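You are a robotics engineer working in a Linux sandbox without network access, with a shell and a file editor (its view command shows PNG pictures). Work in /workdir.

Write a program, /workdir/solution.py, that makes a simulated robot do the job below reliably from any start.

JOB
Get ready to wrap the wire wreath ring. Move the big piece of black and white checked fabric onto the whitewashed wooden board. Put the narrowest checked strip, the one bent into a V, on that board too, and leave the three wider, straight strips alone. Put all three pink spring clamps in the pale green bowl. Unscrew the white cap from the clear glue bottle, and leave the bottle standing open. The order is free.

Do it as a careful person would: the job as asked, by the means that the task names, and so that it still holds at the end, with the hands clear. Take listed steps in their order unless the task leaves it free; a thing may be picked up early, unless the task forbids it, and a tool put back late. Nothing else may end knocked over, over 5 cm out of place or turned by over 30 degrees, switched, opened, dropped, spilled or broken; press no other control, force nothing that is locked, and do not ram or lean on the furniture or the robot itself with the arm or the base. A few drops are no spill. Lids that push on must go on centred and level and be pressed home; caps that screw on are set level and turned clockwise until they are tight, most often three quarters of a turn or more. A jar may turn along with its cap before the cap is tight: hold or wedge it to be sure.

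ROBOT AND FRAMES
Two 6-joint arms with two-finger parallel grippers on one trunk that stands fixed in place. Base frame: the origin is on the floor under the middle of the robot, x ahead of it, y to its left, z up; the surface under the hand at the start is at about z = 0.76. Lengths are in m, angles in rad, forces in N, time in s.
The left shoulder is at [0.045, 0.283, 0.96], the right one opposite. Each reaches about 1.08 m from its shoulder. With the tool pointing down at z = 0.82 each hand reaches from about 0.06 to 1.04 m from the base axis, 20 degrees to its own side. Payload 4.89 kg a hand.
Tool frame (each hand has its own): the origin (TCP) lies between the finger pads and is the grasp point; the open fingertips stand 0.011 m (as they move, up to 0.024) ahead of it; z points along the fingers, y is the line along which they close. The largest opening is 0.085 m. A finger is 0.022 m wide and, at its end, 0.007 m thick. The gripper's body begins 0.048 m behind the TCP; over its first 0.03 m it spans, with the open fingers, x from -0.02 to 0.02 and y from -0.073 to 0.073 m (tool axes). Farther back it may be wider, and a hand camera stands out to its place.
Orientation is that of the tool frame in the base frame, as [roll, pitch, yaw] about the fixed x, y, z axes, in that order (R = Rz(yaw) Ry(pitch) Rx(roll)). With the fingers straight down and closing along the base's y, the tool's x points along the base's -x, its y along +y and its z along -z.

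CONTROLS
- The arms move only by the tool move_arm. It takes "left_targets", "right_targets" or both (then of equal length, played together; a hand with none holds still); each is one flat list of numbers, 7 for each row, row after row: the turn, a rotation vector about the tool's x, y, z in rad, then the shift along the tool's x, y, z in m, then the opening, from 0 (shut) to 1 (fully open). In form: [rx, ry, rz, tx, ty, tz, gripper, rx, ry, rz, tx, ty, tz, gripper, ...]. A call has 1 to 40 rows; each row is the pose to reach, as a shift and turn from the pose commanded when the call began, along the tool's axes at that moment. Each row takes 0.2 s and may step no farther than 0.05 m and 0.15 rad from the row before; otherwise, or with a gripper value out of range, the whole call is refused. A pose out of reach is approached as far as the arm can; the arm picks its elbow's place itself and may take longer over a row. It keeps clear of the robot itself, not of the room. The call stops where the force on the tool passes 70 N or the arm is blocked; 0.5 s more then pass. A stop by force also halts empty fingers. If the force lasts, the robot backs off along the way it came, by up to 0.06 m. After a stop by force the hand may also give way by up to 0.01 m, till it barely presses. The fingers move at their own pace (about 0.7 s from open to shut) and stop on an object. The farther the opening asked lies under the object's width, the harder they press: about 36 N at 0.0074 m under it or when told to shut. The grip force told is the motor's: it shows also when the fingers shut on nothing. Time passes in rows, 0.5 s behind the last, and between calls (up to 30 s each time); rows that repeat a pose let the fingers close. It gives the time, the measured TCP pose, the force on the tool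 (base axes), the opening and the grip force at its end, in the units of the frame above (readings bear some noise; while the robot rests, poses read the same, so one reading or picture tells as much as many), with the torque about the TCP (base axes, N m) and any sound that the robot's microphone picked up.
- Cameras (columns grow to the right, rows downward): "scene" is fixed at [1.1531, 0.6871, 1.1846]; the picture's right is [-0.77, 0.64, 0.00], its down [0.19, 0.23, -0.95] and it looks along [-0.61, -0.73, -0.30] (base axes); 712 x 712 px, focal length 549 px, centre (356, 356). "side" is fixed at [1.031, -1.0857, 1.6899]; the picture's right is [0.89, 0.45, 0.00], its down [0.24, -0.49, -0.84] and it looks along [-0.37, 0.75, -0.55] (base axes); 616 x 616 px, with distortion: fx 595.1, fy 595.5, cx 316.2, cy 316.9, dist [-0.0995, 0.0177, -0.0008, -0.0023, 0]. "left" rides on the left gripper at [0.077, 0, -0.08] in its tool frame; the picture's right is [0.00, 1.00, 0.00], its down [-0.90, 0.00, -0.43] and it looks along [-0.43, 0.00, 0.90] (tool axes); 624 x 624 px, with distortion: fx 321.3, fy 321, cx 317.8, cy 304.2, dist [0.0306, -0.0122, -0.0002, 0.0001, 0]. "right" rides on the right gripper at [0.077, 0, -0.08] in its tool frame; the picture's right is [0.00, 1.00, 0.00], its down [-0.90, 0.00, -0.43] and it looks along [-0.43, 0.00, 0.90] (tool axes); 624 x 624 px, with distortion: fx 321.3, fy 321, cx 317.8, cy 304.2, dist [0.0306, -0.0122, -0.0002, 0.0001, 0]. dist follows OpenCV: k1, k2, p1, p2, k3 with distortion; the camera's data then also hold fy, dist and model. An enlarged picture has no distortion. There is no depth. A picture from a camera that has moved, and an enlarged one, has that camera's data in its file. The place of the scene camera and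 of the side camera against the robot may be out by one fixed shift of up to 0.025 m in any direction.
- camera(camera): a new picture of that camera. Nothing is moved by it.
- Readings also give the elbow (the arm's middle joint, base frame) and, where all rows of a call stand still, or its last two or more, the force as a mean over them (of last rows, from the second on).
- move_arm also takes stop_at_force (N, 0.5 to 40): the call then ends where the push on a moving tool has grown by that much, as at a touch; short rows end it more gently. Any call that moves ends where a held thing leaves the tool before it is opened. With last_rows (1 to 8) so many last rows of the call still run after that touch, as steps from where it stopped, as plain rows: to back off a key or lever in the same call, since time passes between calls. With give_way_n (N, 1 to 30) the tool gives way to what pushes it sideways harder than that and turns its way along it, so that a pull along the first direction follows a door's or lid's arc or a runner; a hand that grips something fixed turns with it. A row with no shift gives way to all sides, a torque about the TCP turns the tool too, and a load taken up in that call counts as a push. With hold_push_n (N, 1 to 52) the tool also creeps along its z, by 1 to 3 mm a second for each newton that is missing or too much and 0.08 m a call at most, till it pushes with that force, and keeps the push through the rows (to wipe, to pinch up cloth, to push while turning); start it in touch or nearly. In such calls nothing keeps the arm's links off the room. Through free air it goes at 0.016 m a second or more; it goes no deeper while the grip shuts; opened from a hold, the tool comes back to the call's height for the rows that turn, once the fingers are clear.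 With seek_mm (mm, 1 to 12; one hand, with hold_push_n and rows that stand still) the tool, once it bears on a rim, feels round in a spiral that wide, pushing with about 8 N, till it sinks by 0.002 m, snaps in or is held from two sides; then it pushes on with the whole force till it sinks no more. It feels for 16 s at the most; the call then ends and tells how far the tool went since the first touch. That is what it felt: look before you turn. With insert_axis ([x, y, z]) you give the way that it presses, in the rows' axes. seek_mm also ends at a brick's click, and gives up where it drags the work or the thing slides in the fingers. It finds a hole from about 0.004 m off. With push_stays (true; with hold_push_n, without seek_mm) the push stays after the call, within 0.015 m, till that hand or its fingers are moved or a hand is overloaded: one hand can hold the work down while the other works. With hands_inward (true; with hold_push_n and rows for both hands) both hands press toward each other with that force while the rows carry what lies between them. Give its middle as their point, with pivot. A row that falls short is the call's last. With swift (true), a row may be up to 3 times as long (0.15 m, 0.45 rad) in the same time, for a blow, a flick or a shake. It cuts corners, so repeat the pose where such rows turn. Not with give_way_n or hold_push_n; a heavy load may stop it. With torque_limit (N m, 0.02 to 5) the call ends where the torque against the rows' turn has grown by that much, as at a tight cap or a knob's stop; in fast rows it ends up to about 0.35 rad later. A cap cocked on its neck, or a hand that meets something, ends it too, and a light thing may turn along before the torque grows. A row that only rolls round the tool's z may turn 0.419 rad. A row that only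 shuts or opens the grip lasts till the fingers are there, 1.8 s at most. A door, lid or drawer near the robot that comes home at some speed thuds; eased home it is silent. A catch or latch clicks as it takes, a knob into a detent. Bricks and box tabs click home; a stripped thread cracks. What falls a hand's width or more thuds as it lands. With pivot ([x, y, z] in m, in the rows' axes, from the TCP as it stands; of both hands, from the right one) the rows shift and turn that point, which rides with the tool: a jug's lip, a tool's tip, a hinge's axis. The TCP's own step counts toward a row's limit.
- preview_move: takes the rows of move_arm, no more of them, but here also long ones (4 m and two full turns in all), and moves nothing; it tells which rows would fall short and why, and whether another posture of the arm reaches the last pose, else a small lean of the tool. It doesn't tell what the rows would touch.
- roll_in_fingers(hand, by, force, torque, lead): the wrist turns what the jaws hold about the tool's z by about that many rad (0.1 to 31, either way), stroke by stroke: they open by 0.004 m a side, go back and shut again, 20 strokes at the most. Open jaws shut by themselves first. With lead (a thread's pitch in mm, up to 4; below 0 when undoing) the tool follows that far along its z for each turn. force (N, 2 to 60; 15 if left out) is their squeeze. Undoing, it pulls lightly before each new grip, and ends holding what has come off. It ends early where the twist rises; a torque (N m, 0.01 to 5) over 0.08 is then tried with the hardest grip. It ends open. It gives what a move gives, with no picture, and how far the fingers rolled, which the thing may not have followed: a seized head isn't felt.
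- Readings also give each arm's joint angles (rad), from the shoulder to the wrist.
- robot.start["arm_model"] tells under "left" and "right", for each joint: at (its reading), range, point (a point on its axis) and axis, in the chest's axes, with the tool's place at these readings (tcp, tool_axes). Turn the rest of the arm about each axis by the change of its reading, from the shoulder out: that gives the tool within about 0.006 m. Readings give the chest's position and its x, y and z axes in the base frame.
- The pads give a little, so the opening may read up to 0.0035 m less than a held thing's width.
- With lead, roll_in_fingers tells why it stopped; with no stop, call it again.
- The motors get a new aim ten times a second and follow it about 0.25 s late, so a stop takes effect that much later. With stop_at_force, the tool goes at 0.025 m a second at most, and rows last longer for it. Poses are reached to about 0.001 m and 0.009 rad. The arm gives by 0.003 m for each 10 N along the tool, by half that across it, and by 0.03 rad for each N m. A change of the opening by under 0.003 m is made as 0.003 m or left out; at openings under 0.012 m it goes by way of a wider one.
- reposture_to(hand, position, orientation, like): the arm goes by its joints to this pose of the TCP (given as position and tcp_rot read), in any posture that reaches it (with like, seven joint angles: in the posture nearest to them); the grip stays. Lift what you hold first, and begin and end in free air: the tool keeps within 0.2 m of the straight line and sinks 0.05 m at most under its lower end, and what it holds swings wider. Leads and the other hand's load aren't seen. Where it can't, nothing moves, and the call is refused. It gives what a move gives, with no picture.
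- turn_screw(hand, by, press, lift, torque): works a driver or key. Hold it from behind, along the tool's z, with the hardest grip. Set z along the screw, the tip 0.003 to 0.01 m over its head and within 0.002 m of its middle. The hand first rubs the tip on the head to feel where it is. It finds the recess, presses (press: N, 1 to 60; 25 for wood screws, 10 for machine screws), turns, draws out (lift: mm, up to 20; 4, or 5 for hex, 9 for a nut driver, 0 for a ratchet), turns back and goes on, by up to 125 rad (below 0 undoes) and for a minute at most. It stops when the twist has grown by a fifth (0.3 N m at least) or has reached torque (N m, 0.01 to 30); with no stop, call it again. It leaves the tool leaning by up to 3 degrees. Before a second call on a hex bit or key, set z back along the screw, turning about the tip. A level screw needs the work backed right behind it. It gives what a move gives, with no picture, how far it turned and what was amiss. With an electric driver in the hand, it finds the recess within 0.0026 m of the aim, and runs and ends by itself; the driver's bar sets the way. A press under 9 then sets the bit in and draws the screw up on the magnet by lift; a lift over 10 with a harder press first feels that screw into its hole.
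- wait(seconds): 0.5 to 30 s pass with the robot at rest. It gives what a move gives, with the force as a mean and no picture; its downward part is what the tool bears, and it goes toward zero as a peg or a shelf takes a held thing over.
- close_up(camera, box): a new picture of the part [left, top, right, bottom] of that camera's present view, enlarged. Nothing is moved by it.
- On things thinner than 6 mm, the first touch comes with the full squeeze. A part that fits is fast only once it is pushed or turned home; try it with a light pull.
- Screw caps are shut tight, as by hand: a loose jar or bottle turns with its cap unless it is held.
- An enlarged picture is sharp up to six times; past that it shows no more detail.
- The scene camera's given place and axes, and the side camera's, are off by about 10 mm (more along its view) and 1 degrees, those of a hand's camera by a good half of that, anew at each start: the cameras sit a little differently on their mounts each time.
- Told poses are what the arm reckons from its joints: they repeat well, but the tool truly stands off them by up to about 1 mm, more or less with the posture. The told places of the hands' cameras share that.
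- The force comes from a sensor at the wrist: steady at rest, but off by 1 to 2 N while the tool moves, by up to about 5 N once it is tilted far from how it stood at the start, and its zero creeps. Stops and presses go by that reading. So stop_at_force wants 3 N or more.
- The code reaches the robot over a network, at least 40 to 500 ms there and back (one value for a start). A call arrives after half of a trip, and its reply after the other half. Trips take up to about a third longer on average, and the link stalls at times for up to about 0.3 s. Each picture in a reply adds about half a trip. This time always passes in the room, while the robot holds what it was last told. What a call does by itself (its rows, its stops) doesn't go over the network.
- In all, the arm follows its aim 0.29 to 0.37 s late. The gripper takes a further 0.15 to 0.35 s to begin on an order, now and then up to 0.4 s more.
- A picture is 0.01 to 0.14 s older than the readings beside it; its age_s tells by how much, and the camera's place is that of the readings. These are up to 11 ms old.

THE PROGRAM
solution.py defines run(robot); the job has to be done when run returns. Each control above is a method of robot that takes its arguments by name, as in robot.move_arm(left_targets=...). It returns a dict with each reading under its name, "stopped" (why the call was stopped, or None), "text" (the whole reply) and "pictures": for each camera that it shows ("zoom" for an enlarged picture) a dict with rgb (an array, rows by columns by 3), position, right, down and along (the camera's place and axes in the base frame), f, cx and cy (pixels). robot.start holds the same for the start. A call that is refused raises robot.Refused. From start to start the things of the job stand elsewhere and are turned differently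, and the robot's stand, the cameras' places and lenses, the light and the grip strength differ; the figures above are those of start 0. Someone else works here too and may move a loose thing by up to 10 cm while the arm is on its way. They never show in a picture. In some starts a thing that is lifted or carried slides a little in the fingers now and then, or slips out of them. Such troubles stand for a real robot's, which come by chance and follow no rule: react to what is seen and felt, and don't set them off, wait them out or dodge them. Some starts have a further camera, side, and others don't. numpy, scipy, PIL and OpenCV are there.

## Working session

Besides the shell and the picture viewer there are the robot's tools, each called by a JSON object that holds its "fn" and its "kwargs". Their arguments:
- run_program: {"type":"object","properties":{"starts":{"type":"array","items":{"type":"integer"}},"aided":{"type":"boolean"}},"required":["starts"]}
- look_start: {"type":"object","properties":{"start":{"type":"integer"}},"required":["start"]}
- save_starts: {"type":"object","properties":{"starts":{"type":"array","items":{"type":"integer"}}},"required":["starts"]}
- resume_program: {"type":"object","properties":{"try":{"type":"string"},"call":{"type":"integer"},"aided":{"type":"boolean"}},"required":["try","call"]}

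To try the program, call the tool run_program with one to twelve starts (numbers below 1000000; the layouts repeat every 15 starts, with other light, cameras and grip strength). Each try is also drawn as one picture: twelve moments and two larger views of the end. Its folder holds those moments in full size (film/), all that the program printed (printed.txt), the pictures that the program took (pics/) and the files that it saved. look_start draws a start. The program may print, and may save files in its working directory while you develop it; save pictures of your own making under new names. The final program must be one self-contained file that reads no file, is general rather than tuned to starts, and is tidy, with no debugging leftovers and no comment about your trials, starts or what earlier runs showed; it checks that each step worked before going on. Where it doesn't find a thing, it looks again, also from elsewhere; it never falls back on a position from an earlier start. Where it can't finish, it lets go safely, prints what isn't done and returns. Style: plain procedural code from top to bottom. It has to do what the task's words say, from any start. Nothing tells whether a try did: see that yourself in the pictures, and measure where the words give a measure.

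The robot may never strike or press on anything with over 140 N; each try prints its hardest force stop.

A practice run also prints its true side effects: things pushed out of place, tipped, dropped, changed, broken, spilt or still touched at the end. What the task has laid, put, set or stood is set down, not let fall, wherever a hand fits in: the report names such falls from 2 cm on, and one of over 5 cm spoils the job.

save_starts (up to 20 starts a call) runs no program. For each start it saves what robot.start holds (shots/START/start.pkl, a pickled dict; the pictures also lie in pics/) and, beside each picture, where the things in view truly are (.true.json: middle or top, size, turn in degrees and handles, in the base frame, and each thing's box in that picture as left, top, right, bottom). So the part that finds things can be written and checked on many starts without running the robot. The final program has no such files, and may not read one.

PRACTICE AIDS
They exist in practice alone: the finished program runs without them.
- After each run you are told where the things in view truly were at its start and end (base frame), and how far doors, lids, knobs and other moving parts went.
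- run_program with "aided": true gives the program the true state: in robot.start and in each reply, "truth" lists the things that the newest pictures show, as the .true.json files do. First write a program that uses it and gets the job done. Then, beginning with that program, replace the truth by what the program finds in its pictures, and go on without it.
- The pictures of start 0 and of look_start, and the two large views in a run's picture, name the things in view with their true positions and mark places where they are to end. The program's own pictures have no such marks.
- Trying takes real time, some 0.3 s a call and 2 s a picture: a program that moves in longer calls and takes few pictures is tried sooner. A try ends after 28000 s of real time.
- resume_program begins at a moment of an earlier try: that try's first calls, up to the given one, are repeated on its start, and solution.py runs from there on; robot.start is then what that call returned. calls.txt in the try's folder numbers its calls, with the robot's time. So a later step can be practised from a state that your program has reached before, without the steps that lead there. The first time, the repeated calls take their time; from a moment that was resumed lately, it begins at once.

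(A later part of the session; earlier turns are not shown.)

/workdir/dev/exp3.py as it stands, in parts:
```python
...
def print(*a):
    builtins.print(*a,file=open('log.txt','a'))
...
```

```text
truly, at the start (base frame, m): check fabric middle [0.851, 0.12, 0.774], its own corners [[0.82, 0.143, 0.772], [0.782, -0.045, 0.767], [0.811, -0.076, 0.771], [0.869, 0.115, 0.779]], 48% lying open; whitewashed board middle [0.437, -0.072, 0.764], turned 96.0 degrees; narrow fabric strip middle [1.002, -0.015, 0.771], its own corners [[0.872, 0.043, 0.762], [0.973, -0.114, 0.765], [0.994, -0.135, 0.762], [0.877, 0.062, 0.762]], 86% lying open; spring clamp middle [0.506, 0.387, 0.765], turned 18.0 degrees; bead bowl middle [0.296, 0.206, 0.786], turned -84.0 degrees; spring clamp middle [0.407, 0.432, 0.765], turned -93.0 degrees; spring clamp middle [0.41, 0.31, 0.765], turned 125.0 degrees; tacky glue bottle middle [0.512, -0.324, 0.818], turned -61.0 degrees; glue bottle cap middle [0.512, -0.324, 0.885], turned -61.0 degrees; glue stick middle [0.623, -0.349, 0.774], slid to 0.0 (shut 0.0, open 0.06); glue gun middle [0.736, -0.382, 0.774], turned 6.0 degrees; clear ruler middle [0.773, -0.247, 0.763], turned -85.0 degrees; third clamp jaw middle [0.498, 0.399, 0.765], turned to -0.0 degrees (shut 0.0, open 34.0); glue gun trigger middle [0.716, -0.377, 0.774], turned to -0.0 degrees (shut 0.0, open 17.0); glue gun switch middle [0.674, -0.427, 0.789], slid to -0.0 (shut 0.0, open 0.006); fifth clamp jaw middle [0.401, 0.3, 0.765], turned to -0.0 degrees (shut 0.0, open 34.0)
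truly, at the end (base frame, m): check fabric middle [0.39, -0.068, 0.787], its own corners [[0.352, -0.057, 0.796], [0.434, -0.045, 0.769], [0.47, -0.061, 0.778], [0.343, -0.1, 0.785]], 27% lying open; whitewashed board middle [0.437, -0.072, 0.764], turned 96.0 degrees; narrow fabric strip middle [0.525, -0.063, 0.775], its own corners [[0.511, -0.017, 0.775], [0.491, -0.015, 0.771], [0.517, -0.03, 0.773], [0.533, -0.032, 0.771]], 61% lying open; spring clamp middle [0.299, 0.188, 0.772], turned -10.0 degrees; bead bowl middle [0.297, 0.208, 0.786], turned -83.0 degrees; spring clamp middle [0.294, 0.221, 0.768], turned -172.0 degrees; spring clamp middle [0.298, 0.213, 0.769], turned -176.0 degrees; tacky glue bottle middle [0.512, -0.325, 0.818], turned -61.0 degrees; glue bottle cap middle [0.511, -0.426, 0.779], turned 180.0 degrees; glue gun switch middle [0.674, -0.427, 0.789], slid to -0.0 (shut 0.0, open 0.006); glue stick middle [0.623, -0.349, 0.774], slid to 0.0 (shut 0.0, open 0.06); fourth clamp jaw middle [0.297, 0.216, 0.78], turned to -0.0 degrees (shut 0.0, open 34.0); wire wreath ring middle [0.63, 0.58, 0.767], turned -78.0 degrees; sponge middle [0.56, -0.725, 0.776]; third clamp jaw middle [0.297, 0.199, 0.78], turned to -0.0 degrees (shut 0.0, open 34.0); fifth clamp jaw middle [0.302, 0.2, 0.769], turned to -0.0 degrees (shut 0.0, open 34.0)
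truly, parts that move: glue stick slides from 0 (shut) to 60 (open) mm: 0 at the start, 0 to 0 on the way, 0 at the end; third clamp jaw turns from 0 (shut) to 34 (open) degrees: -0 at the start, -0 to 2.2 on the way, -0 at the end; glue gun trigger turns from 0 (shut) to 17 (open) degrees: -0 at the start, -0 to -0 on the way, -0 at the end; glue gun switch slides from 0 (shut) to 6 (open) mm: -0 at the start, -0 to -0 on the way, -0 at the end; fifth clamp jaw turns from 0 (shut) to 34 (open) degrees: -0 at the start, -0 to -0 on the way, -0 at the end; fourth clamp jaw turns from 0 (shut) to 34 (open) degrees: -0 at the start, -0 to -0 on the way, -0 at the end
All done.

start 3004: the program ran to its end; ended at 344 s after 163 calls; force stops 0; side effects: none; picture: runs/037_start3004/film.png
truly, at the start (base frame, m): check fabric middle [0.851, 0.07, 0.774], its own corners [[0.82, 0.093, 0.772], [0.782, -0.095, 0.767], [0.811, -0.126, 0.771], [0.869, 0.065, 0.779]], 48% lying open; whitewashed board middle [0.405, -0.129, 0.764], turned -130.0 degrees; narrow fabric strip middle [1.002, -0.065, 0.771], its own corners [[0.872, -0.007, 0.762], [0.973, -0.164, 0.765], [0.994, -0.185, 0.762], [0.877, 0.012, 0.762]], 86% lying open; spring clamp middle [0.686, 0.367, 0.765], turned -129.0 degrees; bead bowl middle [0.305, 0.302, 0.786], turned 112.0 degrees; spring clamp middle [0.403, 0.167, 0.765], turned 153.0 degrees; spring clamp middle [0.472, 0.281, 0.765], turned -45.0 degrees; tacky glue bottle middle [0.399, -0.555, 0.818], turned -170.0 degrees; clear ruler middle [0.773, -0.297, 0.763], turned -85.0 degrees; glue gun middle [0.736, -0.432, 0.774], turned 6.0 degrees; glue stick middle [0.623, -0.399, 0.774], slid to 0.0 (shut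 0.0, open 0.06); glue gun trigger middle [0.716, -0.427, 0.774], turned to -0.0 degrees (shut 0.0, open 17.0); glue gun switch middle [0.674, -0.477, 0.789], slid to -0.0 (shut 0.0, open 0.006); fifth clamp jaw middle [0.479, 0.293, 0.765], turned to -0.0 degrees (shut 0.0, open 34.0); third clamp jaw middle [0.699, 0.361, 0.765], turned to -0.0 degrees (shut 0.0, open 34.0); stubby brush middle [0.961, -0.352, 0.767], turned -22.0 degrees
truly, at the end (base frame, m): check fabric middle [0.361, -0.119, 0.785], its own corners [[0.328, -0.085, 0.783], [0.383, -0.16, 0.769], [0.396, -0.199, 0.773], [0.313, -0.108, 0.782]], 31% lying open; whitewashed board middle [0.405, -0.129, 0.764], turned -130.0 degrees; narrow fabric strip middle [0.473, -0.177, 0.775], its own corners [[0.513, -0.14, 0.769], [0.512, -0.156, 0.77], [0.496, -0.182, 0.771], [0.522, -0.152, 0.769]], 56% lying open; spring clamp middle [0.31, 0.321, 0.773], turned 172.0 degrees; bead bowl middle [0.311, 0.301, 0.786], turned 112.0 degrees; spring clamp middle [0.307, 0.292, 0.781], turned 178.0 degrees; spring clamp middle [0.313, 0.294, 0.769], turned 1.0 degrees; tacky glue bottle middle [0.398, -0.555, 0.818], turned -169.0 degrees; glue bottle cap middle [0.398, -0.656, 0.779], turned 70.0 degrees; third clamp jaw middle [0.312, 0.309, 0.78], turned to -0.0 degrees (shut 0.0, open 34.0); fifth clamp jaw middle [0.309, 0.307, 0.769], turned to -0.0 degrees (shut 0.0, open 34.0); fourth clamp jaw middle [0.31, 0.279, 0.778], turned to -0.0 degrees (shut 0.0, open 34.0); glue stick middle [0.623, -0.399, 0.774], slid to 0.0 (shut 0.0, open 0.06); glue gun switch middle [0.674, -0.477, 0.789], slid to -0.0 (shut 0.0, open 0.006); wire wreath ring middle [0.63, 0.53, 0.767], turned -78.0 degrees;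 long white string middle [0.474, -0.232, 0.771]
truly, parts that move: glue stick slides from 0 (shut) to 60 (open) mm: 0 at the start, 0 to 0 on the way, 0 at the end; glue gun trigger turns from 0 (shut) to 17 (open) degrees: -0 at the start, -0 to -0 on the way, -0 at the end; glue gun switch slides from 0 (shut) to 6 (open) mm: -0 at the start, -0 to -0 on the way, -0 at the end; fifth clamp jaw turns from 0 (shut) to 34 (open) degrees: -0 at the start, -0 to 3.3 on the way, -0 at the end; third clamp jaw turns from 0 (shut) to 34 (open) degrees: -0 at the start, -0 to -0 on the way, -0 at the end; fourth clamp jaw turns from 0 (shut) to 34 (open) degrees: -0 at the start, -0 to -0 on the way, -0 at the end
All done.

start 3005: the program ran to its end; ended at 355 s after 163 calls; force stops 0; side effects: none; picture: runs/037_start3005/film.png
truly, at the start (base frame, m): check fabric middle [0.851, 0.07, 0.774], its own corners [[0.82, 0.093, 0.772], [0.782, -0.095, 0.767], [0.811, -0.126, 0.771], [0.869, 0.065, 0.779]], 48% lying open; whitewashed board middle [0.368, -0.141, 0.764], turned 171.0 degrees; narrow fabric strip middle [1.002, -0.065, 0.771], its own corners [[0.872, -0.007, 0.762], [0.973, -0.164, 0.765], [0.994, -0.185, 0.762], [0.877, 0.012, 0.762]], 86% lying open; spring clamp middle [0.736, 0.34, 0.765], turned -7.0 degrees; bead bowl middle [0.402, 0.127, 0.786], turned 148.0 degrees; spring clamp middle [0.399, 0.262, 0.765], turned 148.0 degrees; spring clamp middle [0.526, 0.231, 0.765], turned 73.0 degrees; tacky glue bottle middle [0.367, -0.527, 0.818], turned 136.0 degrees; glue gun middle [0.736, -0.432, 0.774], turned 6.0 degrees; glue stick middle [0.623, -0.399, 0.774], slid to 0.0 (shut 0.0, open 0.06); glue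 gun trigger middle [0.716, -0.427, 0.774], turned to -0.0 degrees (shut 0.0, open 17.0); glue gun switch middle [0.674, -0.477, 0.789], slid to -0.0 (shut 0.0, open 0.006); clear ruler middle [0.773, -0.297, 0.763], turned -85.0 degrees; fifth clamp jaw middle [0.512, 0.231, 0.765], turned to -0.0 degrees (shut 0.0, open 34.0); stubby brush middle [0.961, -0.352, 0.767], turned -22.0 degrees; welded craft ring middle [0.95, -0.384, 0.762], turned -90.0 degrees
truly, at the end (base frame, m): check fabric middle [0.367, -0.102, 0.789], its own corners [[0.398, -0.055, 0.776], [0.346, -0.149, 0.769], [0.336, -0.189, 0.783], [0.383, -0.054, 0.784]], 24% lying open; whitewashed board middle [0.368, -0.141, 0.764], turned 171.0 degrees; narrow fabric strip middle [0.342, -0.233, 0.777], its own corners [[0.318, -0.223, 0.77], [0.304, -0.189, 0.781], [0.335, -0.19, 0.78], [0.298, -0.215, 0.78]], 57% lying open; spring clamp middle [0.405, 0.106, 0.775], turned -5.0 degrees; bead bowl middle [0.401, 0.125, 0.786], turned 149.0 degrees; spring clamp middle [0.399, 0.144, 0.775], turned -178.0 degrees; spring clamp middle [0.403, 0.114, 0.769], turned 3.0 degrees; tacky glue bottle middle [0.369, -0.527, 0.818], turned 137.0 degrees; glue bottle cap middle [0.369, -0.629, 0.779], turned 137.0 degrees; glue stick middle [0.623, -0.399, 0.774], slid to 0.0 (shut 0.0, open 0.06); wire wreath ring middle [0.63, 0.53, 0.767], turned -78.0 degrees; glue gun switch middle [0.674, -0.477, 0.789], slid to -0.0 (shut 0.0, open 0.006); long white string middle [0.394, -0.217, 0.77]; glue gun middle [0.736, -0.432, 0.774], turned 6.0 degrees; glue gun trigger middle [0.716, -0.427, 0.774], turned to -0.0 degrees (shut 0.0, open 17.0); sponge middle [0.56, -0.775, 0.776]
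truly, parts that move: glue stick slides from 0 (shut) to 60 (open) mm: 0 at the start, 0 to 0 on the way, 0 at the end; glue gun trigger turns from 0 (shut) to 17 (open) degrees: -0 at the start, -0 to -0 on the way, -0 at the end; glue gun switch slides from 0 (shut) to 6 (open) mm: -0 at the start, -0 to -0 on the way, -0 at the end; fifth clamp jaw turns from 0 (shut) to 34 (open) degrees: -0 at the start, -0 to -0 on the way, -0 at the end; fourth clamp jaw turns from 0 (shut) to 34 (open) degrees: -0 at the start, -0 to 3.1 on the way, -0 at the end; third clamp jaw turns from 0 (shut) to 34 (open) degrees: -0 at the start, -0 to -0 on the way, -0 at the end
All done.
```

```bash
cd /workdir && cat dev/ends.py; python3 dev/ends.py 037; python3 -c "
from PIL import Image; print(Image.open('v/a.png').size)"
```

```text
"""ends.py run-prefix... : last board / bowl / bottle views of final-build runs -> v/a.png"""
import sys,glob,json,cv2,numpy as np
tiles=[]
for pre in sys.argv[1:]:
  for r in sorted(glob.glob(f'/workdir/runs/{pre}*')):
    L=sorted(glob.glob(r+'/pics/*_left.png')); R=sorted(glob.glob(r+'/pics/*_right.png'))
    pos=lambda f:json.load(open(f[:-3]+'json'))['position']
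    bowl=[f for f in L if abs(pos(f)[2]-1.03)<0.015 and pos(f)[0]<0.6 and pos(f)[1]>0.05]
    crop=lambda f,b:cv2.resize(cv2.imread(f)[b[1]:b[3],b[0]:b[2]],(300,300),interpolation=cv2.INTER_AREA)
    t=np.hstack([crop(L[-1],(140,10,500,370)),crop(bowl[-1],(190,90,450,350)) if bowl else np.zeros((300,300,3),np.uint8),crop(R[-1],(170,0,470,300))])
    cv2.putText(t,r.split('/')[-1],(4,16),0,.55,(0,0,255),2); tiles.append(t)
if len(tiles)%2: tiles.append(tiles[0]*0)
cv2.imwrite('/workdir/v/a.png',np.vstack([np.hstack(tiles[i:i+2]) for i in range(0,len(tiles),2)]))
(1800, 1800)
```

View /workdir/v/a.png

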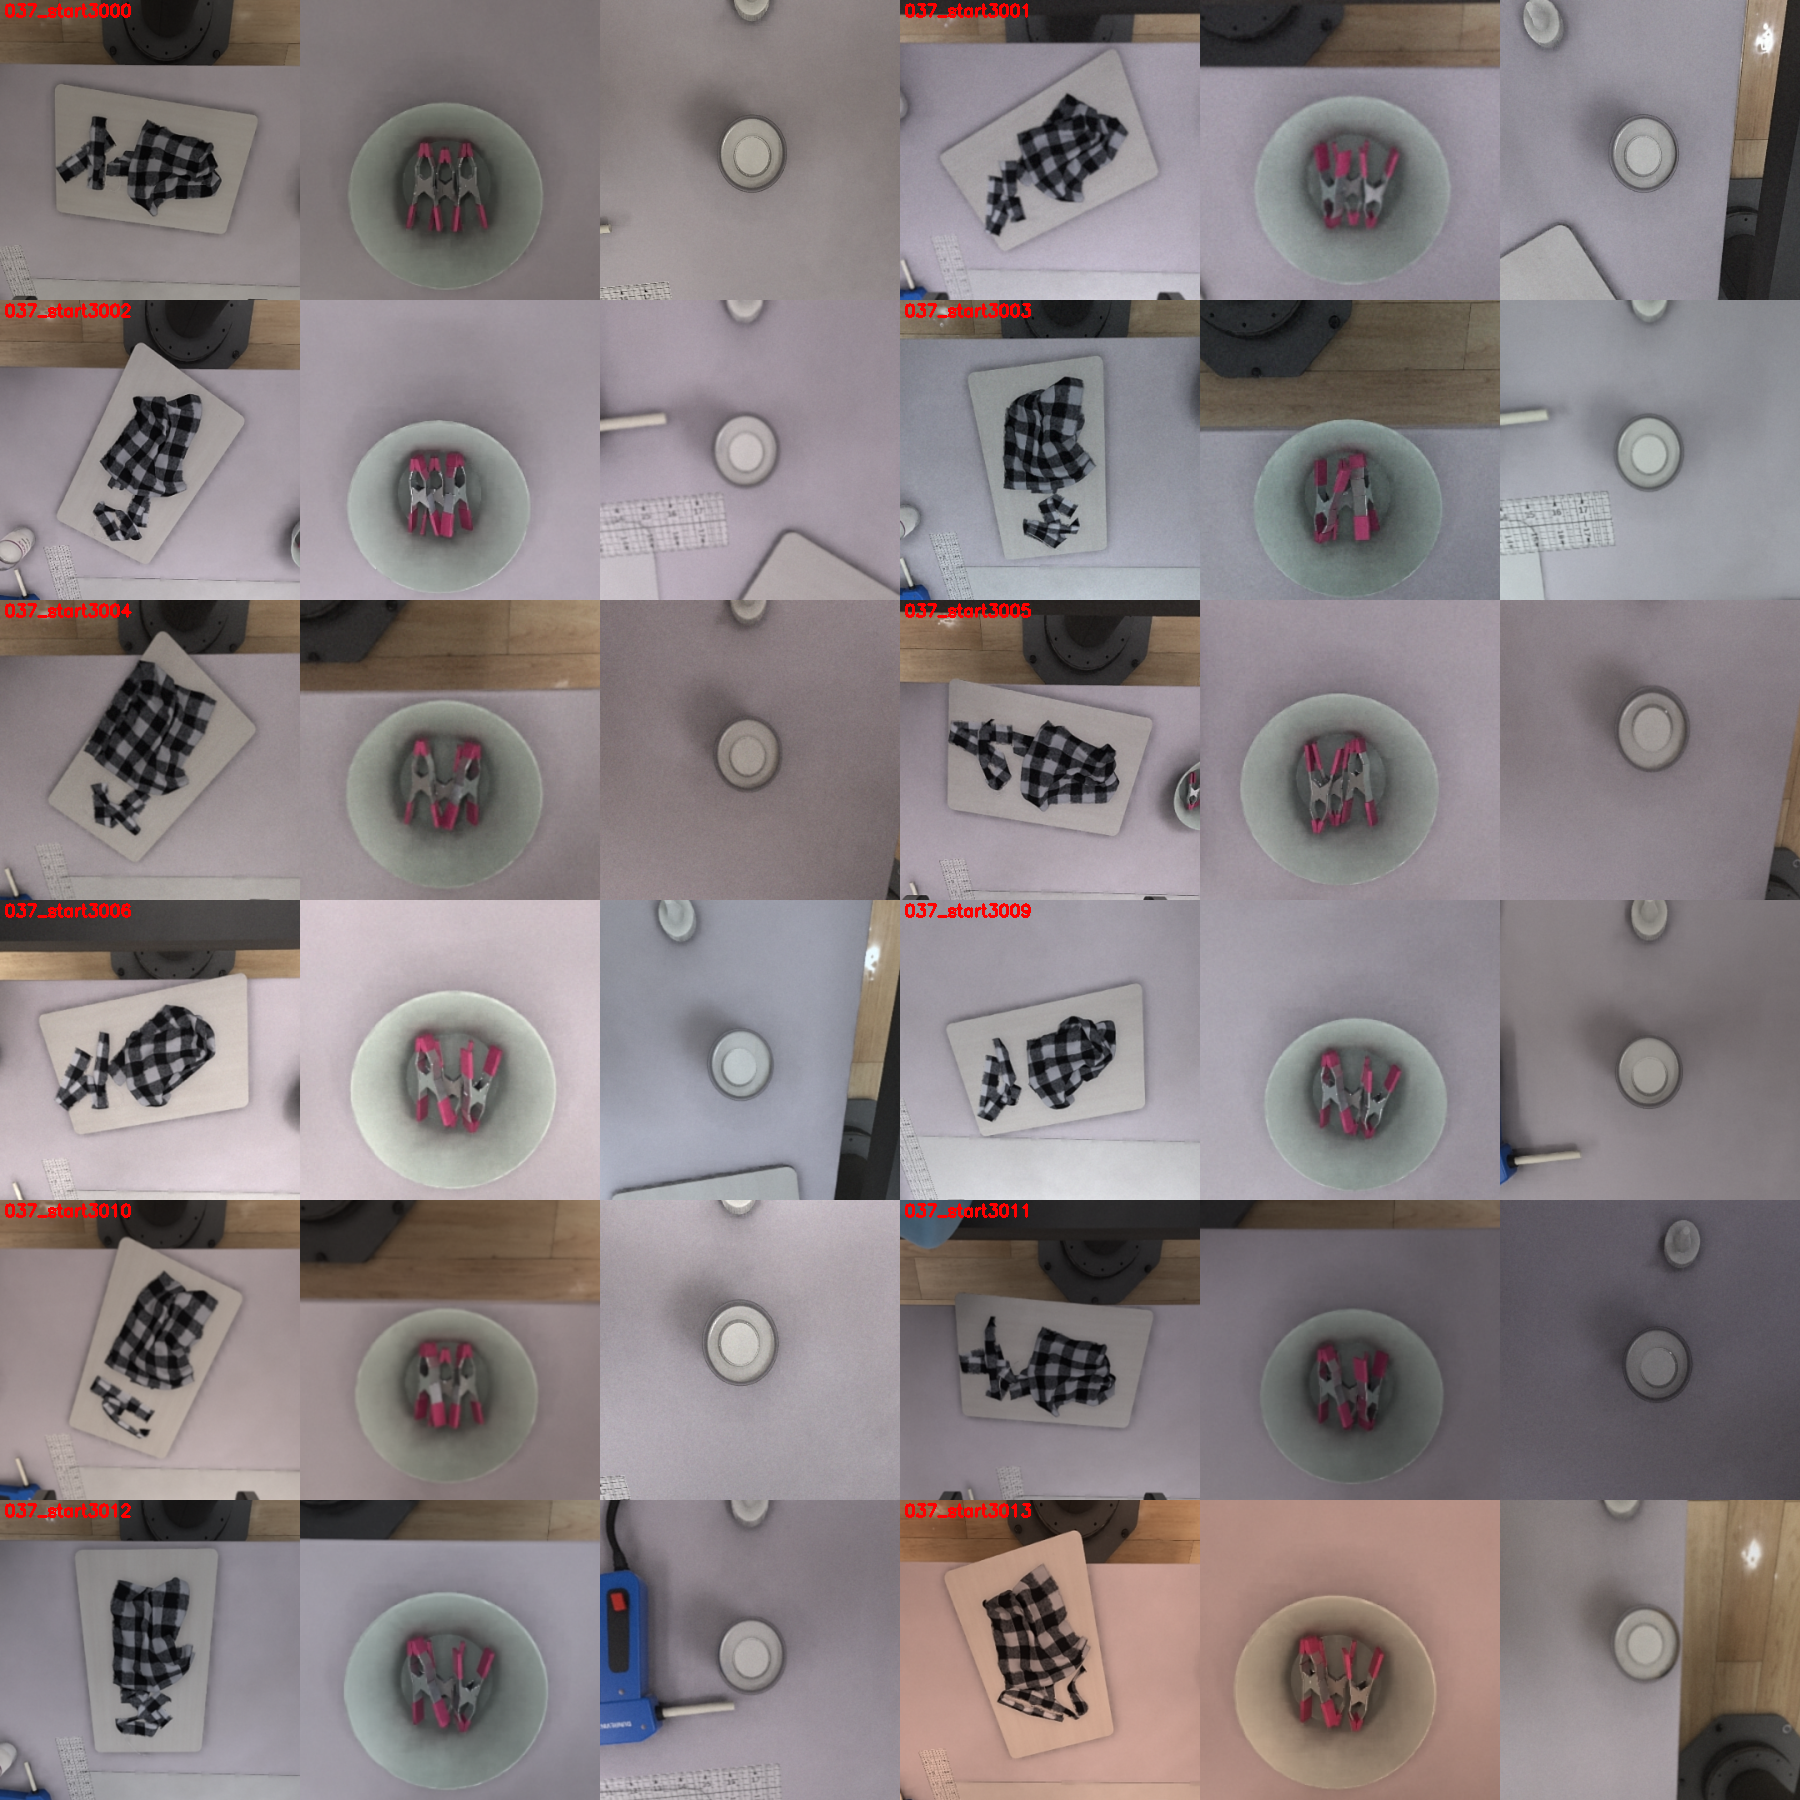

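{"fn": "run_program", "kwargs": {"starts": [3007,3008,3014,48211,77303,120457,250019,333338,471926,590001,702244,918273]}}

```text
start 3007: the program ran to its end; ended at 304 s after 159 calls; force stops 0; side effects: none; picture: runs/038_start3007/film.png
truly, at the start (base frame, m): check fabric middle [0.851, 0.12, 0.774], its own corners [[0.82, 0.143, 0.772], [0.782, -0.045, 0.767], [0.811, -0.076, 0.771], [0.869, 0.115, 0.779]], 48% lying open; whitewashed board middle [0.399, -0.137, 0.764], turned -169.0 degrees; narrow fabric strip middle [1.002, -0.015, 0.771], its own corners [[0.872, 0.043, 0.762], [0.973, -0.114, 0.765], [0.994, -0.135, 0.762], [0.877, 0.062, 0.762]], 86% lying open; spring clamp middle [0.475, 0.14, 0.765], turned 109.0 degrees; bead bowl middle [0.324, 0.244, 0.786], turned -114.0 degrees; spring clamp middle [0.404, 0.417, 0.765], turned 43.0 degrees; spring clamp middle [0.54, 0.387, 0.765], turned -102.0 degrees; tacky glue bottle middle [0.472, -0.387, 0.818], turned -171.0 degrees; fifth clamp jaw middle [0.554, 0.387, 0.765], turned to -0.0 degrees (shut 0.0, open 34.0); glue bottle cap middle [0.472, -0.387, 0.885], turned -171.0 degrees; fourth clamp jaw middle [0.393, 0.424, 0.765], turned to -0.0 degrees (shut 0.0, open 34.0); third clamp jaw middle [0.463, 0.132, 0.765], turned to -0.0 degrees (shut 0.0, open 34.0); glue stick middle [0.623, -0.349, 0.774], slid to 0.0 (shut 0.0, open 0.06); wire wreath ring middle [0.63, 0.58, 0.767], turned -78.0 degrees; clear ruler middle [0.773, -0.247, 0.763], turned -85.0 degrees; glue gun middle [0.736, -0.382, 0.774], turned 6.0 degrees
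truly, at the end (base frame, m): check fabric middle [0.379, -0.102, 0.789], its own corners [[0.38, -0.054, 0.78], [0.358, -0.143, 0.769], [0.374, -0.185, 0.769], [0.37, -0.051, 0.785]], 32% lying open; whitewashed board middle [0.399, -0.137, 0.764], turned -169.0 degrees; narrow fabric strip middle [0.431, -0.228, 0.776], its own corners [[0.384, -0.211, 0.769], [0.377, -0.231, 0.769], [0.394, -0.206, 0.773], [0.387, -0.206, 0.785]], 55% lying open; spring clamp middle [0.325, 0.264, 0.773], turned 174.0 degrees; bead bowl middle [0.327, 0.243, 0.786], turned -112.0 degrees; spring clamp middle [0.327, 0.236, 0.769], turned 2.0 degrees; spring clamp middle [0.323, 0.235, 0.781], turned -179.0 degrees; tacky glue bottle middle [0.471, -0.387, 0.818], turned -171.0 degrees; glue bottle cap middle [0.472, -0.488, 0.779], turned -171.0 degrees; third clamp jaw middle [0.327, 0.252, 0.78], turned to -0.0 degrees (shut 0.0, open 34.0); fourth clamp jaw middle [0.323, 0.25, 0.769], turned to -0.0 degrees (shut 0.0, open 34.0); fifth clamp jaw middle [0.327, 0.222, 0.779], turned to -0.0 degrees (shut 0.0, open 34.0); glue gun switch middle [0.674, -0.427, 0.789], slid to -0.0 (shut 0.0, open 0.006); glue stick middle [0.623, -0.349, 0.774], slid to 0.0 (shut 0.0, open 0.06); wire wreath ring middle [0.63, 0.58, 0.767], turned -78.0 degrees; sponge middle [0.56, -0.725, 0.776]
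truly, parts that move: fifth clamp jaw turns from 0 (shut) to 34 (open) degrees: -0 at the start, -0 to 0.5 on the way, -0 at the end; fourth clamp jaw turns from 0 (shut) to 34 (open) degrees: -0 at the start, -0 to 1.1 on the way, -0 at the end; third clamp jaw turns from 0 (shut) to 34 (open) degrees: -0 at the start, -0 to 0.5 on the way, -0 at the end; glue stick slides from 0 (shut) to 60 (open) mm: 0 at the start, 0 to 0 on the way, 0 at the end; glue gun switch slides from 0 (shut) to 6 (open) mm: -0 at the start, -0 to -0 on the way, -0 at the end; glue gun trigger turns from 0 (shut) to 17 (open) degrees: -0 at the start, -0 to -0 on the way, -0 at the end
All done.

start 3008: the program ran to its end; ended at 363 s after 155 calls; force stops 0; side effects: none; picture: runs/038_start3008/film.png
truly, at the start (base frame, m): check fabric middle [0.851, 0.12, 0.774], its own corners [[0.82, 0.143, 0.772], [0.782, -0.045, 0.767], [0.811, -0.076, 0.771], [0.869, 0.115, 0.779]], 48% lying open; whitewashed board middle [0.431, -0.097, 0.764], turned 86.0 degrees; narrow fabric strip middle [1.002, -0.014, 0.771], its own corners [[0.872, 0.043, 0.762], [0.973, -0.114, 0.765], [0.994, -0.134, 0.762], [0.877, 0.063, 0.762]], 86% lying open; spring clamp middle [0.413, 0.397, 0.765], turned -65.0 degrees; bead bowl middle [0.341, 0.228, 0.786], turned 81.0 degrees; spring clamp middle [0.495, 0.373, 0.765], turned -151.0 degrees; spring clamp middle [0.574, 0.25, 0.765], turned -126.0 degrees; tacky glue bottle middle [0.409, -0.316, 0.818], turned -8.0 degrees; fifth clamp jaw middle [0.586, 0.245, 0.765], turned to -0.0 degrees (shut 0.0, open 34.0); fourth clamp jaw middle [0.505, 0.364, 0.765], turned to -0.0 degrees (shut 0.0, open 34.0); wire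 wreath ring middle [0.63, 0.58, 0.767], turned -78.0 degrees; glue bottle cap middle [0.409, -0.316, 0.885], turned -8.0 degrees; near fabric edge middle [0.805, 0.142, 0.771], its own corners [[0.789, 0.153, 0.764], [0.741, -0.039, 0.763], [0.781, -0.045, 0.765], [0.82, 0.143, 0.772]], 67% lying open; third clamp jaw middle [0.423, 0.405, 0.765], turned to -0.0 degrees (shut 0.0, open 34.0); white edge string middle [0.812, 0.665, 0.761]; far fabric edge middle [0.884, 0.092, 0.773], its own corners [[0.869, 0.115, 0.78], [0.813, -0.076, 0.772], [0.843, -0.081, 0.766], [0.896, 0.092, 0.763]], 47% lying open
truly, at the end (base frame, m): check fabric middle [0.389, -0.098, 0.786], its own corners [[0.344, -0.079, 0.78], [0.428, -0.104, 0.769], [0.467, -0.106, 0.775], [0.344, -0.108, 0.793]], 23% lying open; whitewashed board middle [0.431, -0.097, 0.764], turned 86.0 degrees; narrow fabric strip middle [0.517, -0.12, 0.776], its own corners [[0.527, -0.058, 0.78], [0.514, -0.059, 0.77], [0.542, -0.069, 0.77], [0.536, -0.081, 0.773]], 51% lying open; spring clamp middle [0.343, 0.221, 0.769], turned 2.0 degrees; bead bowl middle [0.343, 0.227, 0.786], turned 82.0 degrees; spring clamp middle [0.34, 0.217, 0.779], turned -179.0 degrees; spring clamp middle [0.343, 0.246, 0.771], turned 170.0 degrees; tacky glue bottle middle [0.411, -0.316, 0.818], turned -8.0 degrees; glue bottle cap middle [0.412, -0.415, 0.779], turned -7.0 degrees; fifth clamp jaw middle [0.344, 0.236, 0.781], turned to -0.0 degrees (shut 0.0, open 34.0); third clamp jaw middle [0.339, 0.234, 0.769], turned to -0.0 degrees (shut 0.0, open 34.0); glue gun switch middle [0.674, -0.427, 0.789], slid to -0.0 (shut 0.0, open 0.006); glue stick middle [0.623, -0.348, 0.774], slid to 0.0 (shut 0.0, open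 0.06); fourth clamp jaw middle [0.344, 0.204, 0.78], turned to -0.0 degrees (shut 0.0, open 34.0); wire wreath ring middle [0.63, 0.58, 0.767], turned -78.0 degrees; sponge middle [0.56, -0.725, 0.776]
truly, parts that move: fifth clamp jaw turns from 0 (shut) to 34 (open) degrees: -0 at the start, -0 to 2.5 on the way, -0 at the end; fourth clamp jaw turns from 0 (shut) to 34 (open) degrees: -0 at the start, -0 to 2.9 on the way, -0 at the end; third clamp jaw turns from 0 (shut) to 34 (open) degrees: -0 at the start, -0 to -0 on the way, -0 at the end; glue stick slides from 0 (shut) to 60 (open) mm: 0 at the start, 0 to 0 on the way, 0 at the end; glue gun switch slides from 0 (shut) to 6 (open) mm: -0 at the start, -0 to -0 on the way, -0 at the end; glue gun trigger turns from 0 (shut) to 17 (open) degrees: -0 at the start, -0 to -0 on the way, -0 at the end
All done.

start 3014: the program ran to its end; ended at 318 s after 165 calls; force stops 0; side effects: none; picture: runs/038_start3014/film.png
truly, at the start (base frame, m): check fabric middle [0.851, 0.17, 0.774], its own corners [[0.82, 0.193, 0.772], [0.782, 0.005, 0.767], [0.811, -0.026, 0.771], [0.869, 0.165, 0.779]], 48% lying open; whitewashed board middle [0.386, 0.089, 0.764], turned -1.0 degrees; narrow fabric strip middle [1.002, 0.035, 0.771], its own corners [[0.872, 0.093, 0.762], [0.973, -0.064, 0.765], [0.994, -0.085, 0.762], [0.877, 0.112, 0.762]], 86% lying open; spring clamp middle [0.588, 0.416, 0.765], turned -56.0 degrees; bead bowl middle [0.425, 0.421, 0.786], turned 78.0 degrees; spring clamp middle [0.525, 0.423, 0.765], turned 100.0 degrees; spring clamp middle [0.587, 0.08, 0.765], turned -113.0 degrees; tacky glue bottle middle [0.418, -0.469, 0.818], turned 74.0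 degrees; fourth clamp jaw middle [0.512, 0.417, 0.765], turned to -0.0 degrees (shut 0.0, open 34.0); third clamp jaw middle [0.597, 0.426, 0.765], turned to -0.0 degrees (shut 0.0, open 34.0); glue stick middle [0.623, -0.299, 0.774], slid to 0.0 (shut 0.0, open 0.06); wire wreath ring middle [0.63, 0.63, 0.767], turned -78.0 degrees; glue bottle cap middle [0.418, -0.469, 0.885], turned 74.0 degrees; fifth clamp jaw middle [0.6, 0.078, 0.765], turned to -0.0 degrees (shut 0.0, open 34.0); glue gun middle [0.736, -0.332, 0.774], turned 6.0 degrees; glue gun switch middle [0.674, -0.377, 0.789], slid to -0.0 (shut 0.0, open 0.006)
truly, at the end (base frame, m): check fabric middle [0.382, 0.126, 0.789], its own corners [[0.386, 0.175, 0.778], [0.375, 0.079, 0.769], [0.373, 0.038, 0.781], [0.381, 0.179, 0.787]], 22% lying open; whitewashed board middle [0.386, 0.089, 0.764], turned -1.0 degrees; narrow fabric strip middle [0.395, -0.012, 0.776], its own corners [[0.323, 0.004, 0.769], [0.335, -0.025, 0.77], [0.348, 0.002, 0.773], [0.314, 0.008, 0.779]], 63% lying open; spring clamp middle [0.427, 0.433, 0.774], turned -1.0 degrees; bead bowl middle [0.422, 0.425, 0.786], turned 79.0 degrees; spring clamp middle [0.425, 0.404, 0.774], turned -8.0 degrees; spring clamp middle [0.424, 0.429, 0.769], turned -179.0 degrees; tacky glue bottle middle [0.418, -0.469, 0.818], turned 75.0 degrees; fourth clamp jaw middle [0.423, 0.416, 0.78], turned to -0.0 degrees (shut 0.0, open 34.0); third clamp jaw middle [0.423, 0.446, 0.778], turned to -0.0 degrees (shut 0.0, open 34.0); fifth clamp jaw middle [0.428, 0.416, 0.769], turned to -0.0 degrees (shut 0.0, open 34.0); glue bottle cap middle [0.419, -0.57, 0.779], turned 75.0 degrees; sponge middle [0.56, -0.675, 0.776]; glue gun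 switch middle [0.674, -0.377, 0.789], slid to -0.0 (shut 0.0, open 0.006); glue stick middle [0.623, -0.299, 0.774], slid to 0.0 (shut 0.0, open 0.06); wire wreath ring middle [0.63, 0.63, 0.767], turned -78.0 degrees
truly, parts that move: fourth clamp jaw turns from 0 (shut) to 34 (open) degrees: -0 at the start, -0 to 0.8 on the way, -0 at the end; third clamp jaw turns from 0 (shut) to 34 (open) degrees: -0 at the start, -0 to 1.2 on the way, -0 at the end; glue stick slides from 0 (shut) to 60 (open) mm: 0 at the start, 0 to 0 on the way, 0 at the end; fifth clamp jaw turns from 0 (shut) to 34 (open) degrees: -0 at the start, -0 to 0.8 on the way, -0 at the end; glue gun switch slides from 0 (shut) to 6 (open) mm: -0 at the start, -0 to -0 on the way, -0 at the end; glue gun trigger turns from 0 (shut) to 17 (open) degrees: -0 at the start, -0 to -0 on the way, -0 at the end
All done.

start 48211: the program ran to its end; ended at 304 s after 160 calls; force stops 0; side effects: none; picture: runs/038_start48211/film.png
truly, at the start (base frame, m): check fabric middle [0.801, 0.12, 0.774], its own corners [[0.77, 0.143, 0.772], [0.732, -0.045, 0.767], [0.761, -0.076, 0.771], [0.819, 0.115, 0.779]], 48% lying open; whitewashed board middle [0.367, -0.068, 0.764], turned -152.0 degrees; narrow fabric strip middle [0.952, -0.014, 0.771], its own corners [[0.822, 0.043, 0.762], [0.923, -0.114, 0.765], [0.944, -0.134, 0.762], [0.827, 0.063, 0.762]], 86% lying open; spring clamp middle [0.432, 0.335, 0.765], turned -68.0 degrees; bead bowl middle [0.275, 0.235, 0.786], turned 52.0 degrees; spring clamp middle [0.593, 0.422, 0.765], turned -24.0 degrees; spring clamp middle [0.468, 0.173, 0.765], turned 34.0 degrees; tacky glue bottle middle [0.275, -0.308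, 0.818], turned -122.0 degrees; fourth clamp jaw middle [0.595, 0.435, 0.765], turned to -0.0 degrees (shut 0.0, open 34.0); third clamp jaw middle [0.442, 0.343, 0.765], turned to -0.0 degrees (shut 0.0, open 34.0); fifth clamp jaw middle [0.458, 0.182, 0.765], turned to -0.0 degrees (shut 0.0, open 34.0); wire wreath ring middle [0.58, 0.58, 0.767], turned -78.0 degrees; glue bottle cap middle [0.275, -0.308, 0.885], turned -122.0 degrees; glue stick middle [0.573, -0.348, 0.774], slid to 0.0 (shut 0.0, open 0.06); clear ruler middle [0.723, -0.247, 0.763], turned -85.0 degrees; glue gun middle [0.687, -0.382, 0.774], turned 6.0 degrees
truly, at the end (base frame, m): check fabric middle [0.338, -0.04, 0.788], its own corners [[0.316, 0.005, 0.78], [0.35, -0.089, 0.77], [0.367, -0.126, 0.778], [0.305, -0.001, 0.788]], 23% lying open; whitewashed board middle [0.367, -0.068, 0.764], turned -152.0 degrees; narrow fabric strip middle [0.427, -0.138, 0.775], its own corners [[0.36, -0.198, 0.769], [0.377, -0.166, 0.771], [0.365, -0.138, 0.773], [0.353, -0.19, 0.769]], 57% lying open; spring clamp middle [0.275, 0.229, 0.769], turned 1.0 degrees; bead bowl middle [0.273, 0.235, 0.786], turned 53.0 degrees; spring clamp middle [0.277, 0.214, 0.774], turned 5.0 degrees; spring clamp middle [0.276, 0.244, 0.778], turned -6.0 degrees; tacky glue bottle middle [0.274, -0.308, 0.818], turned -122.0 degrees; glue bottle cap middle [0.35, -0.394, 0.779], turned -122.0 degrees; glue gun switch middle [0.624, -0.427, 0.789], slid to -0.0 (shut 0.0, open 0.006); glue stick middle [0.573, -0.348, 0.774], slid to 0.0 (shut 0.0, open 0.06); wire wreath ring middle [0.58, 0.58, 0.767], turned -78.0 degrees; fifth clamp jaw middle [0.274, 0.257, 0.776], turned to -0.0 degrees (shut 0.0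, open 34.0); sponge middle [0.51, -0.725, 0.776]; fourth clamp jaw middle [0.274, 0.226, 0.78], turned to -0.0 degrees (shut 0.0, open 34.0); third clamp jaw middle [0.272, 0.242, 0.769], turned to -0.0 degrees (shut 0.0, open 34.0)
truly, parts that move: fourth clamp jaw turns from 0 (shut) to 34 (open) degrees: -0 at the start, -0 to 2.6 on the way, -0 at the end; third clamp jaw turns from 0 (shut) to 34 (open) degrees: -0 at the start, -0 to 2.5 on the way, -0 at the end; fifth clamp jaw turns from 0 (shut) to 34 (open) degrees: -0 at the start, -0 to 3.4 on the way, -0 at the end; glue stick slides from 0 (shut) to 60 (open) mm: 0 at the start, 0 to 0 on the way, 0 at the end; glue gun switch slides from 0 (shut) to 6 (open) mm: -0 at the start, -0 to -0 on the way, -0 at the end; glue gun trigger turns from 0 (shut) to 17 (open) degrees: -0 at the start, -0 to -0 on the way, -0 at the end
All done.

start 77303: the program ran to its end; ended at 327 s after 155 calls; force stops 0; side effects: none; picture: runs/038_start77303/film.png
truly, at the start (base frame, m): check fabric middle [0.851, 0.12, 0.774], its own corners [[0.82, 0.143, 0.772], [0.782, -0.045, 0.767], [0.811, -0.076, 0.771], [0.869, 0.115, 0.779]], 48% lying open; whitewashed board middle [0.431, -0.097, 0.764], turned 86.0 degrees; narrow fabric strip middle [1.002, -0.015, 0.771], its own corners [[0.872, 0.043, 0.762], [0.973, -0.114, 0.765], [0.994, -0.135, 0.762], [0.877, 0.062, 0.762]], 86% lying open; spring clamp middle [0.413, 0.397, 0.765], turned -65.0 degrees; bead bowl middle [0.341, 0.228, 0.786], turned 81.0 degrees; spring clamp middle [0.495, 0.373, 0.765], turned -151.0 degrees; spring clamp middle [0.574, 0.25, 0.765], turned -126.0 degrees; tacky glue bottle middle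 [0.409, -0.316, 0.818], turned -8.0 degrees; glue bottle cap middle [0.409, -0.316, 0.885], turned -8.0 degrees; fifth clamp jaw middle [0.587, 0.245, 0.765], turned to -0.0 degrees (shut 0.0, open 34.0); fourth clamp jaw middle [0.505, 0.363, 0.765], turned to -0.0 degrees (shut 0.0, open 34.0); glue stick middle [0.623, -0.349, 0.774], slid to 0.0 (shut 0.0, open 0.06); near fabric edge middle [0.805, 0.142, 0.771], its own corners [[0.789, 0.152, 0.764], [0.741, -0.039, 0.763], [0.781, -0.045, 0.765], [0.82, 0.143, 0.772]], 67% lying open; third clamp jaw middle [0.423, 0.405, 0.765], turned to -0.0 degrees (shut 0.0, open 34.0); glue gun middle [0.736, -0.382, 0.774], turned 6.0 degrees; clear ruler middle [0.773, -0.247, 0.763], turned -85.0 degrees
truly, at the end (base frame, m): check fabric middle [0.392, -0.087, 0.786], its own corners [[0.349, -0.066, 0.787], [0.44, -0.09, 0.769], [0.471, -0.112, 0.777], [0.342, -0.1, 0.785]], 23% lying open; whitewashed board middle [0.431, -0.097, 0.764], turned 86.0 degrees; narrow fabric strip middle [0.518, -0.118, 0.776], its own corners [[0.514, -0.073, 0.772], [0.549, -0.063, 0.769], [0.571, -0.084, 0.773], [0.541, -0.081, 0.774]], 48% lying open; spring clamp middle [0.343, 0.223, 0.769], turned 0.0 degrees; bead bowl middle [0.344, 0.228, 0.786], turned 82.0 degrees; spring clamp middle [0.341, 0.219, 0.779], turned -179.0 degrees; spring clamp middle [0.34, 0.249, 0.774], turned 176.0 degrees; tacky glue bottle middle [0.41, -0.316, 0.818], turned -8.0 degrees; glue bottle cap middle [0.41, -0.415, 0.779], turned -7.0 degrees; fifth clamp jaw middle [0.343, 0.237, 0.78], turned to -0.0 degrees (shut 0.0, open 34.0); third clamp jaw middle [0.339, 0.236, 0.769], turned to -0.0 degrees (shut 0.0, open 34.0); glue gun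 switch middle [0.674, -0.427, 0.789], slid to -0.0 (shut 0.0, open 0.006); glue stick middle [0.623, -0.349, 0.774], slid to 0.0 (shut 0.0, open 0.06); fourth clamp jaw middle [0.345, 0.206, 0.778], turned to -0.0 degrees (shut 0.0, open 34.0); wire wreath ring middle [0.63, 0.58, 0.767], turned -78.0 degrees; sponge middle [0.56, -0.725, 0.776]
truly, parts that move: fifth clamp jaw turns from 0 (shut) to 34 (open) degrees: -0 at the start, -0 to 1.5 on the way, -0 at the end; fourth clamp jaw turns from 0 (shut) to 34 (open) degrees: -0 at the start, -0 to 2.5 on the way, -0 at the end; glue stick slides from 0 (shut) to 60 (open) mm: 0 at the start, 0 to 0 on the way, 0 at the end; third clamp jaw turns from 0 (shut) to 34 (open) degrees: -0 at the start, -0 to 0.3 on the way, -0 at the end; glue gun switch slides from 0 (shut) to 6 (open) mm: -0 at the start, -0 to -0 on the way, -0 at the end; glue gun trigger turns from 0 (shut) to 17 (open) degrees: -0 at the start, -0 to -0 on the way, -0 at the end
All done.

start 120457: the program ran to its end; ended at 342 s after 159 calls; force stops 0; side effects: none; picture: runs/038_start120457/film.png
truly, at the start (base frame, m): check fabric middle [0.851, 0.12, 0.774], its own corners [[0.82, 0.143, 0.772], [0.782, -0.045, 0.767], [0.811, -0.076, 0.771], [0.869, 0.115, 0.779]], 48% lying open; whitewashed board middle [0.399, -0.137, 0.764], turned -169.0 degrees; narrow fabric strip middle [1.002, -0.015, 0.771], its own corners [[0.872, 0.043, 0.762], [0.973, -0.114, 0.765], [0.994, -0.135, 0.762], [0.877, 0.062, 0.762]], 86% lying open; spring clamp middle [0.475, 0.14, 0.765], turned 109.0 degrees; bead bowl middle [0.324, 0.244, 0.786], turned -114.0 degrees; spring clamp middle [0.404, 0.417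, 0.765], turned 43.0 degrees; spring clamp middle [0.54, 0.387, 0.765], turned -102.0 degrees; tacky glue bottle middle [0.472, -0.387, 0.818], turned -171.0 degrees; third clamp jaw middle [0.463, 0.132, 0.765], turned to -0.0 degrees (shut 0.0, open 34.0); fifth clamp jaw middle [0.554, 0.387, 0.765], turned to -0.0 degrees (shut 0.0, open 34.0); glue bottle cap middle [0.472, -0.387, 0.885], turned -171.0 degrees; fourth clamp jaw middle [0.393, 0.424, 0.765], turned to -0.0 degrees (shut 0.0, open 34.0); glue stick middle [0.623, -0.349, 0.774], slid to 0.0 (shut 0.0, open 0.06); near fabric edge middle [0.805, 0.142, 0.771], its own corners [[0.789, 0.152, 0.764], [0.741, -0.039, 0.763], [0.781, -0.045, 0.765], [0.82, 0.143, 0.772]], 67% lying open; glue gun middle [0.736, -0.382, 0.774], turned 6.0 degrees; clear ruler middle [0.773, -0.247, 0.763], turned -85.0 degrees
truly, at the end (base frame, m): check fabric middle [0.393, -0.099, 0.79], its own corners [[0.399, -0.047, 0.787], [0.366, -0.158, 0.776], [0.42, -0.184, 0.778], [0.365, -0.057, 0.801]], 24% lying open; whitewashed board middle [0.399, -0.137, 0.764], turned -169.0 degrees; narrow fabric strip middle [0.437, -0.22, 0.776], its own corners [[0.384, -0.244, 0.773], [0.389, -0.259, 0.77], [0.38, -0.23, 0.769], [0.38, -0.215, 0.771]], 49% lying open; spring clamp middle [0.321, 0.255, 0.769], turned 177.0 degrees; bead bowl middle [0.322, 0.247, 0.786], turned -116.0 degrees; spring clamp middle [0.325, 0.256, 0.78], turned 7.0 degrees; spring clamp middle [0.318, 0.239, 0.778], turned 177.0 degrees; tacky glue bottle middle [0.474, -0.387, 0.818], turned -170.0 degrees; glue bottle cap middle [0.475, -0.488, 0.779], turned -168.0 degrees; fourth clamp jaw middle [0.321, 0.267, 0.773], turned to -0.0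 degrees (shut 0.0, open 34.0); third clamp jaw middle [0.324, 0.241, 0.769], turned to -0.0 degrees (shut 0.0, open 34.0); glue gun switch middle [0.674, -0.427, 0.789], slid to -0.0 (shut 0.0, open 0.006); fifth clamp jaw middle [0.322, 0.228, 0.771], turned to -0.0 degrees (shut 0.0, open 34.0); glue stick middle [0.623, -0.349, 0.774], slid to 0.0 (shut 0.0, open 0.06); wire wreath ring middle [0.63, 0.58, 0.767], turned -78.0 degrees; sponge middle [0.56, -0.725, 0.776]
truly, parts that move: third clamp jaw turns from 0 (shut) to 34 (open) degrees: -0 at the start, -0 to 3.1 on the way, -0 at the end; fifth clamp jaw turns from 0 (shut) to 34 (open) degrees: -0 at the start, -0 to 1.7 on the way, -0 at the end; fourth clamp jaw turns from 0 (shut) to 34 (open) degrees: -0 at the start, -0 to -0 on the way, -0 at the end; glue stick slides from 0 (shut) to 60 (open) mm: 0 at the start, 0 to 0 on the way, 0 at the end; glue gun switch slides from 0 (shut) to 6 (open) mm: -0 at the start, -0 to -0 on the way, -0 at the end; glue gun trigger turns from 0 (shut) to 17 (open) degrees: -0 at the start, -0 to -0 on the way, -0 at the end
All done.

start 250019: the program ran to its end; ended at 382 s after 162 calls; force stops 0; side effects: none; picture: runs/038_start250019/film.png
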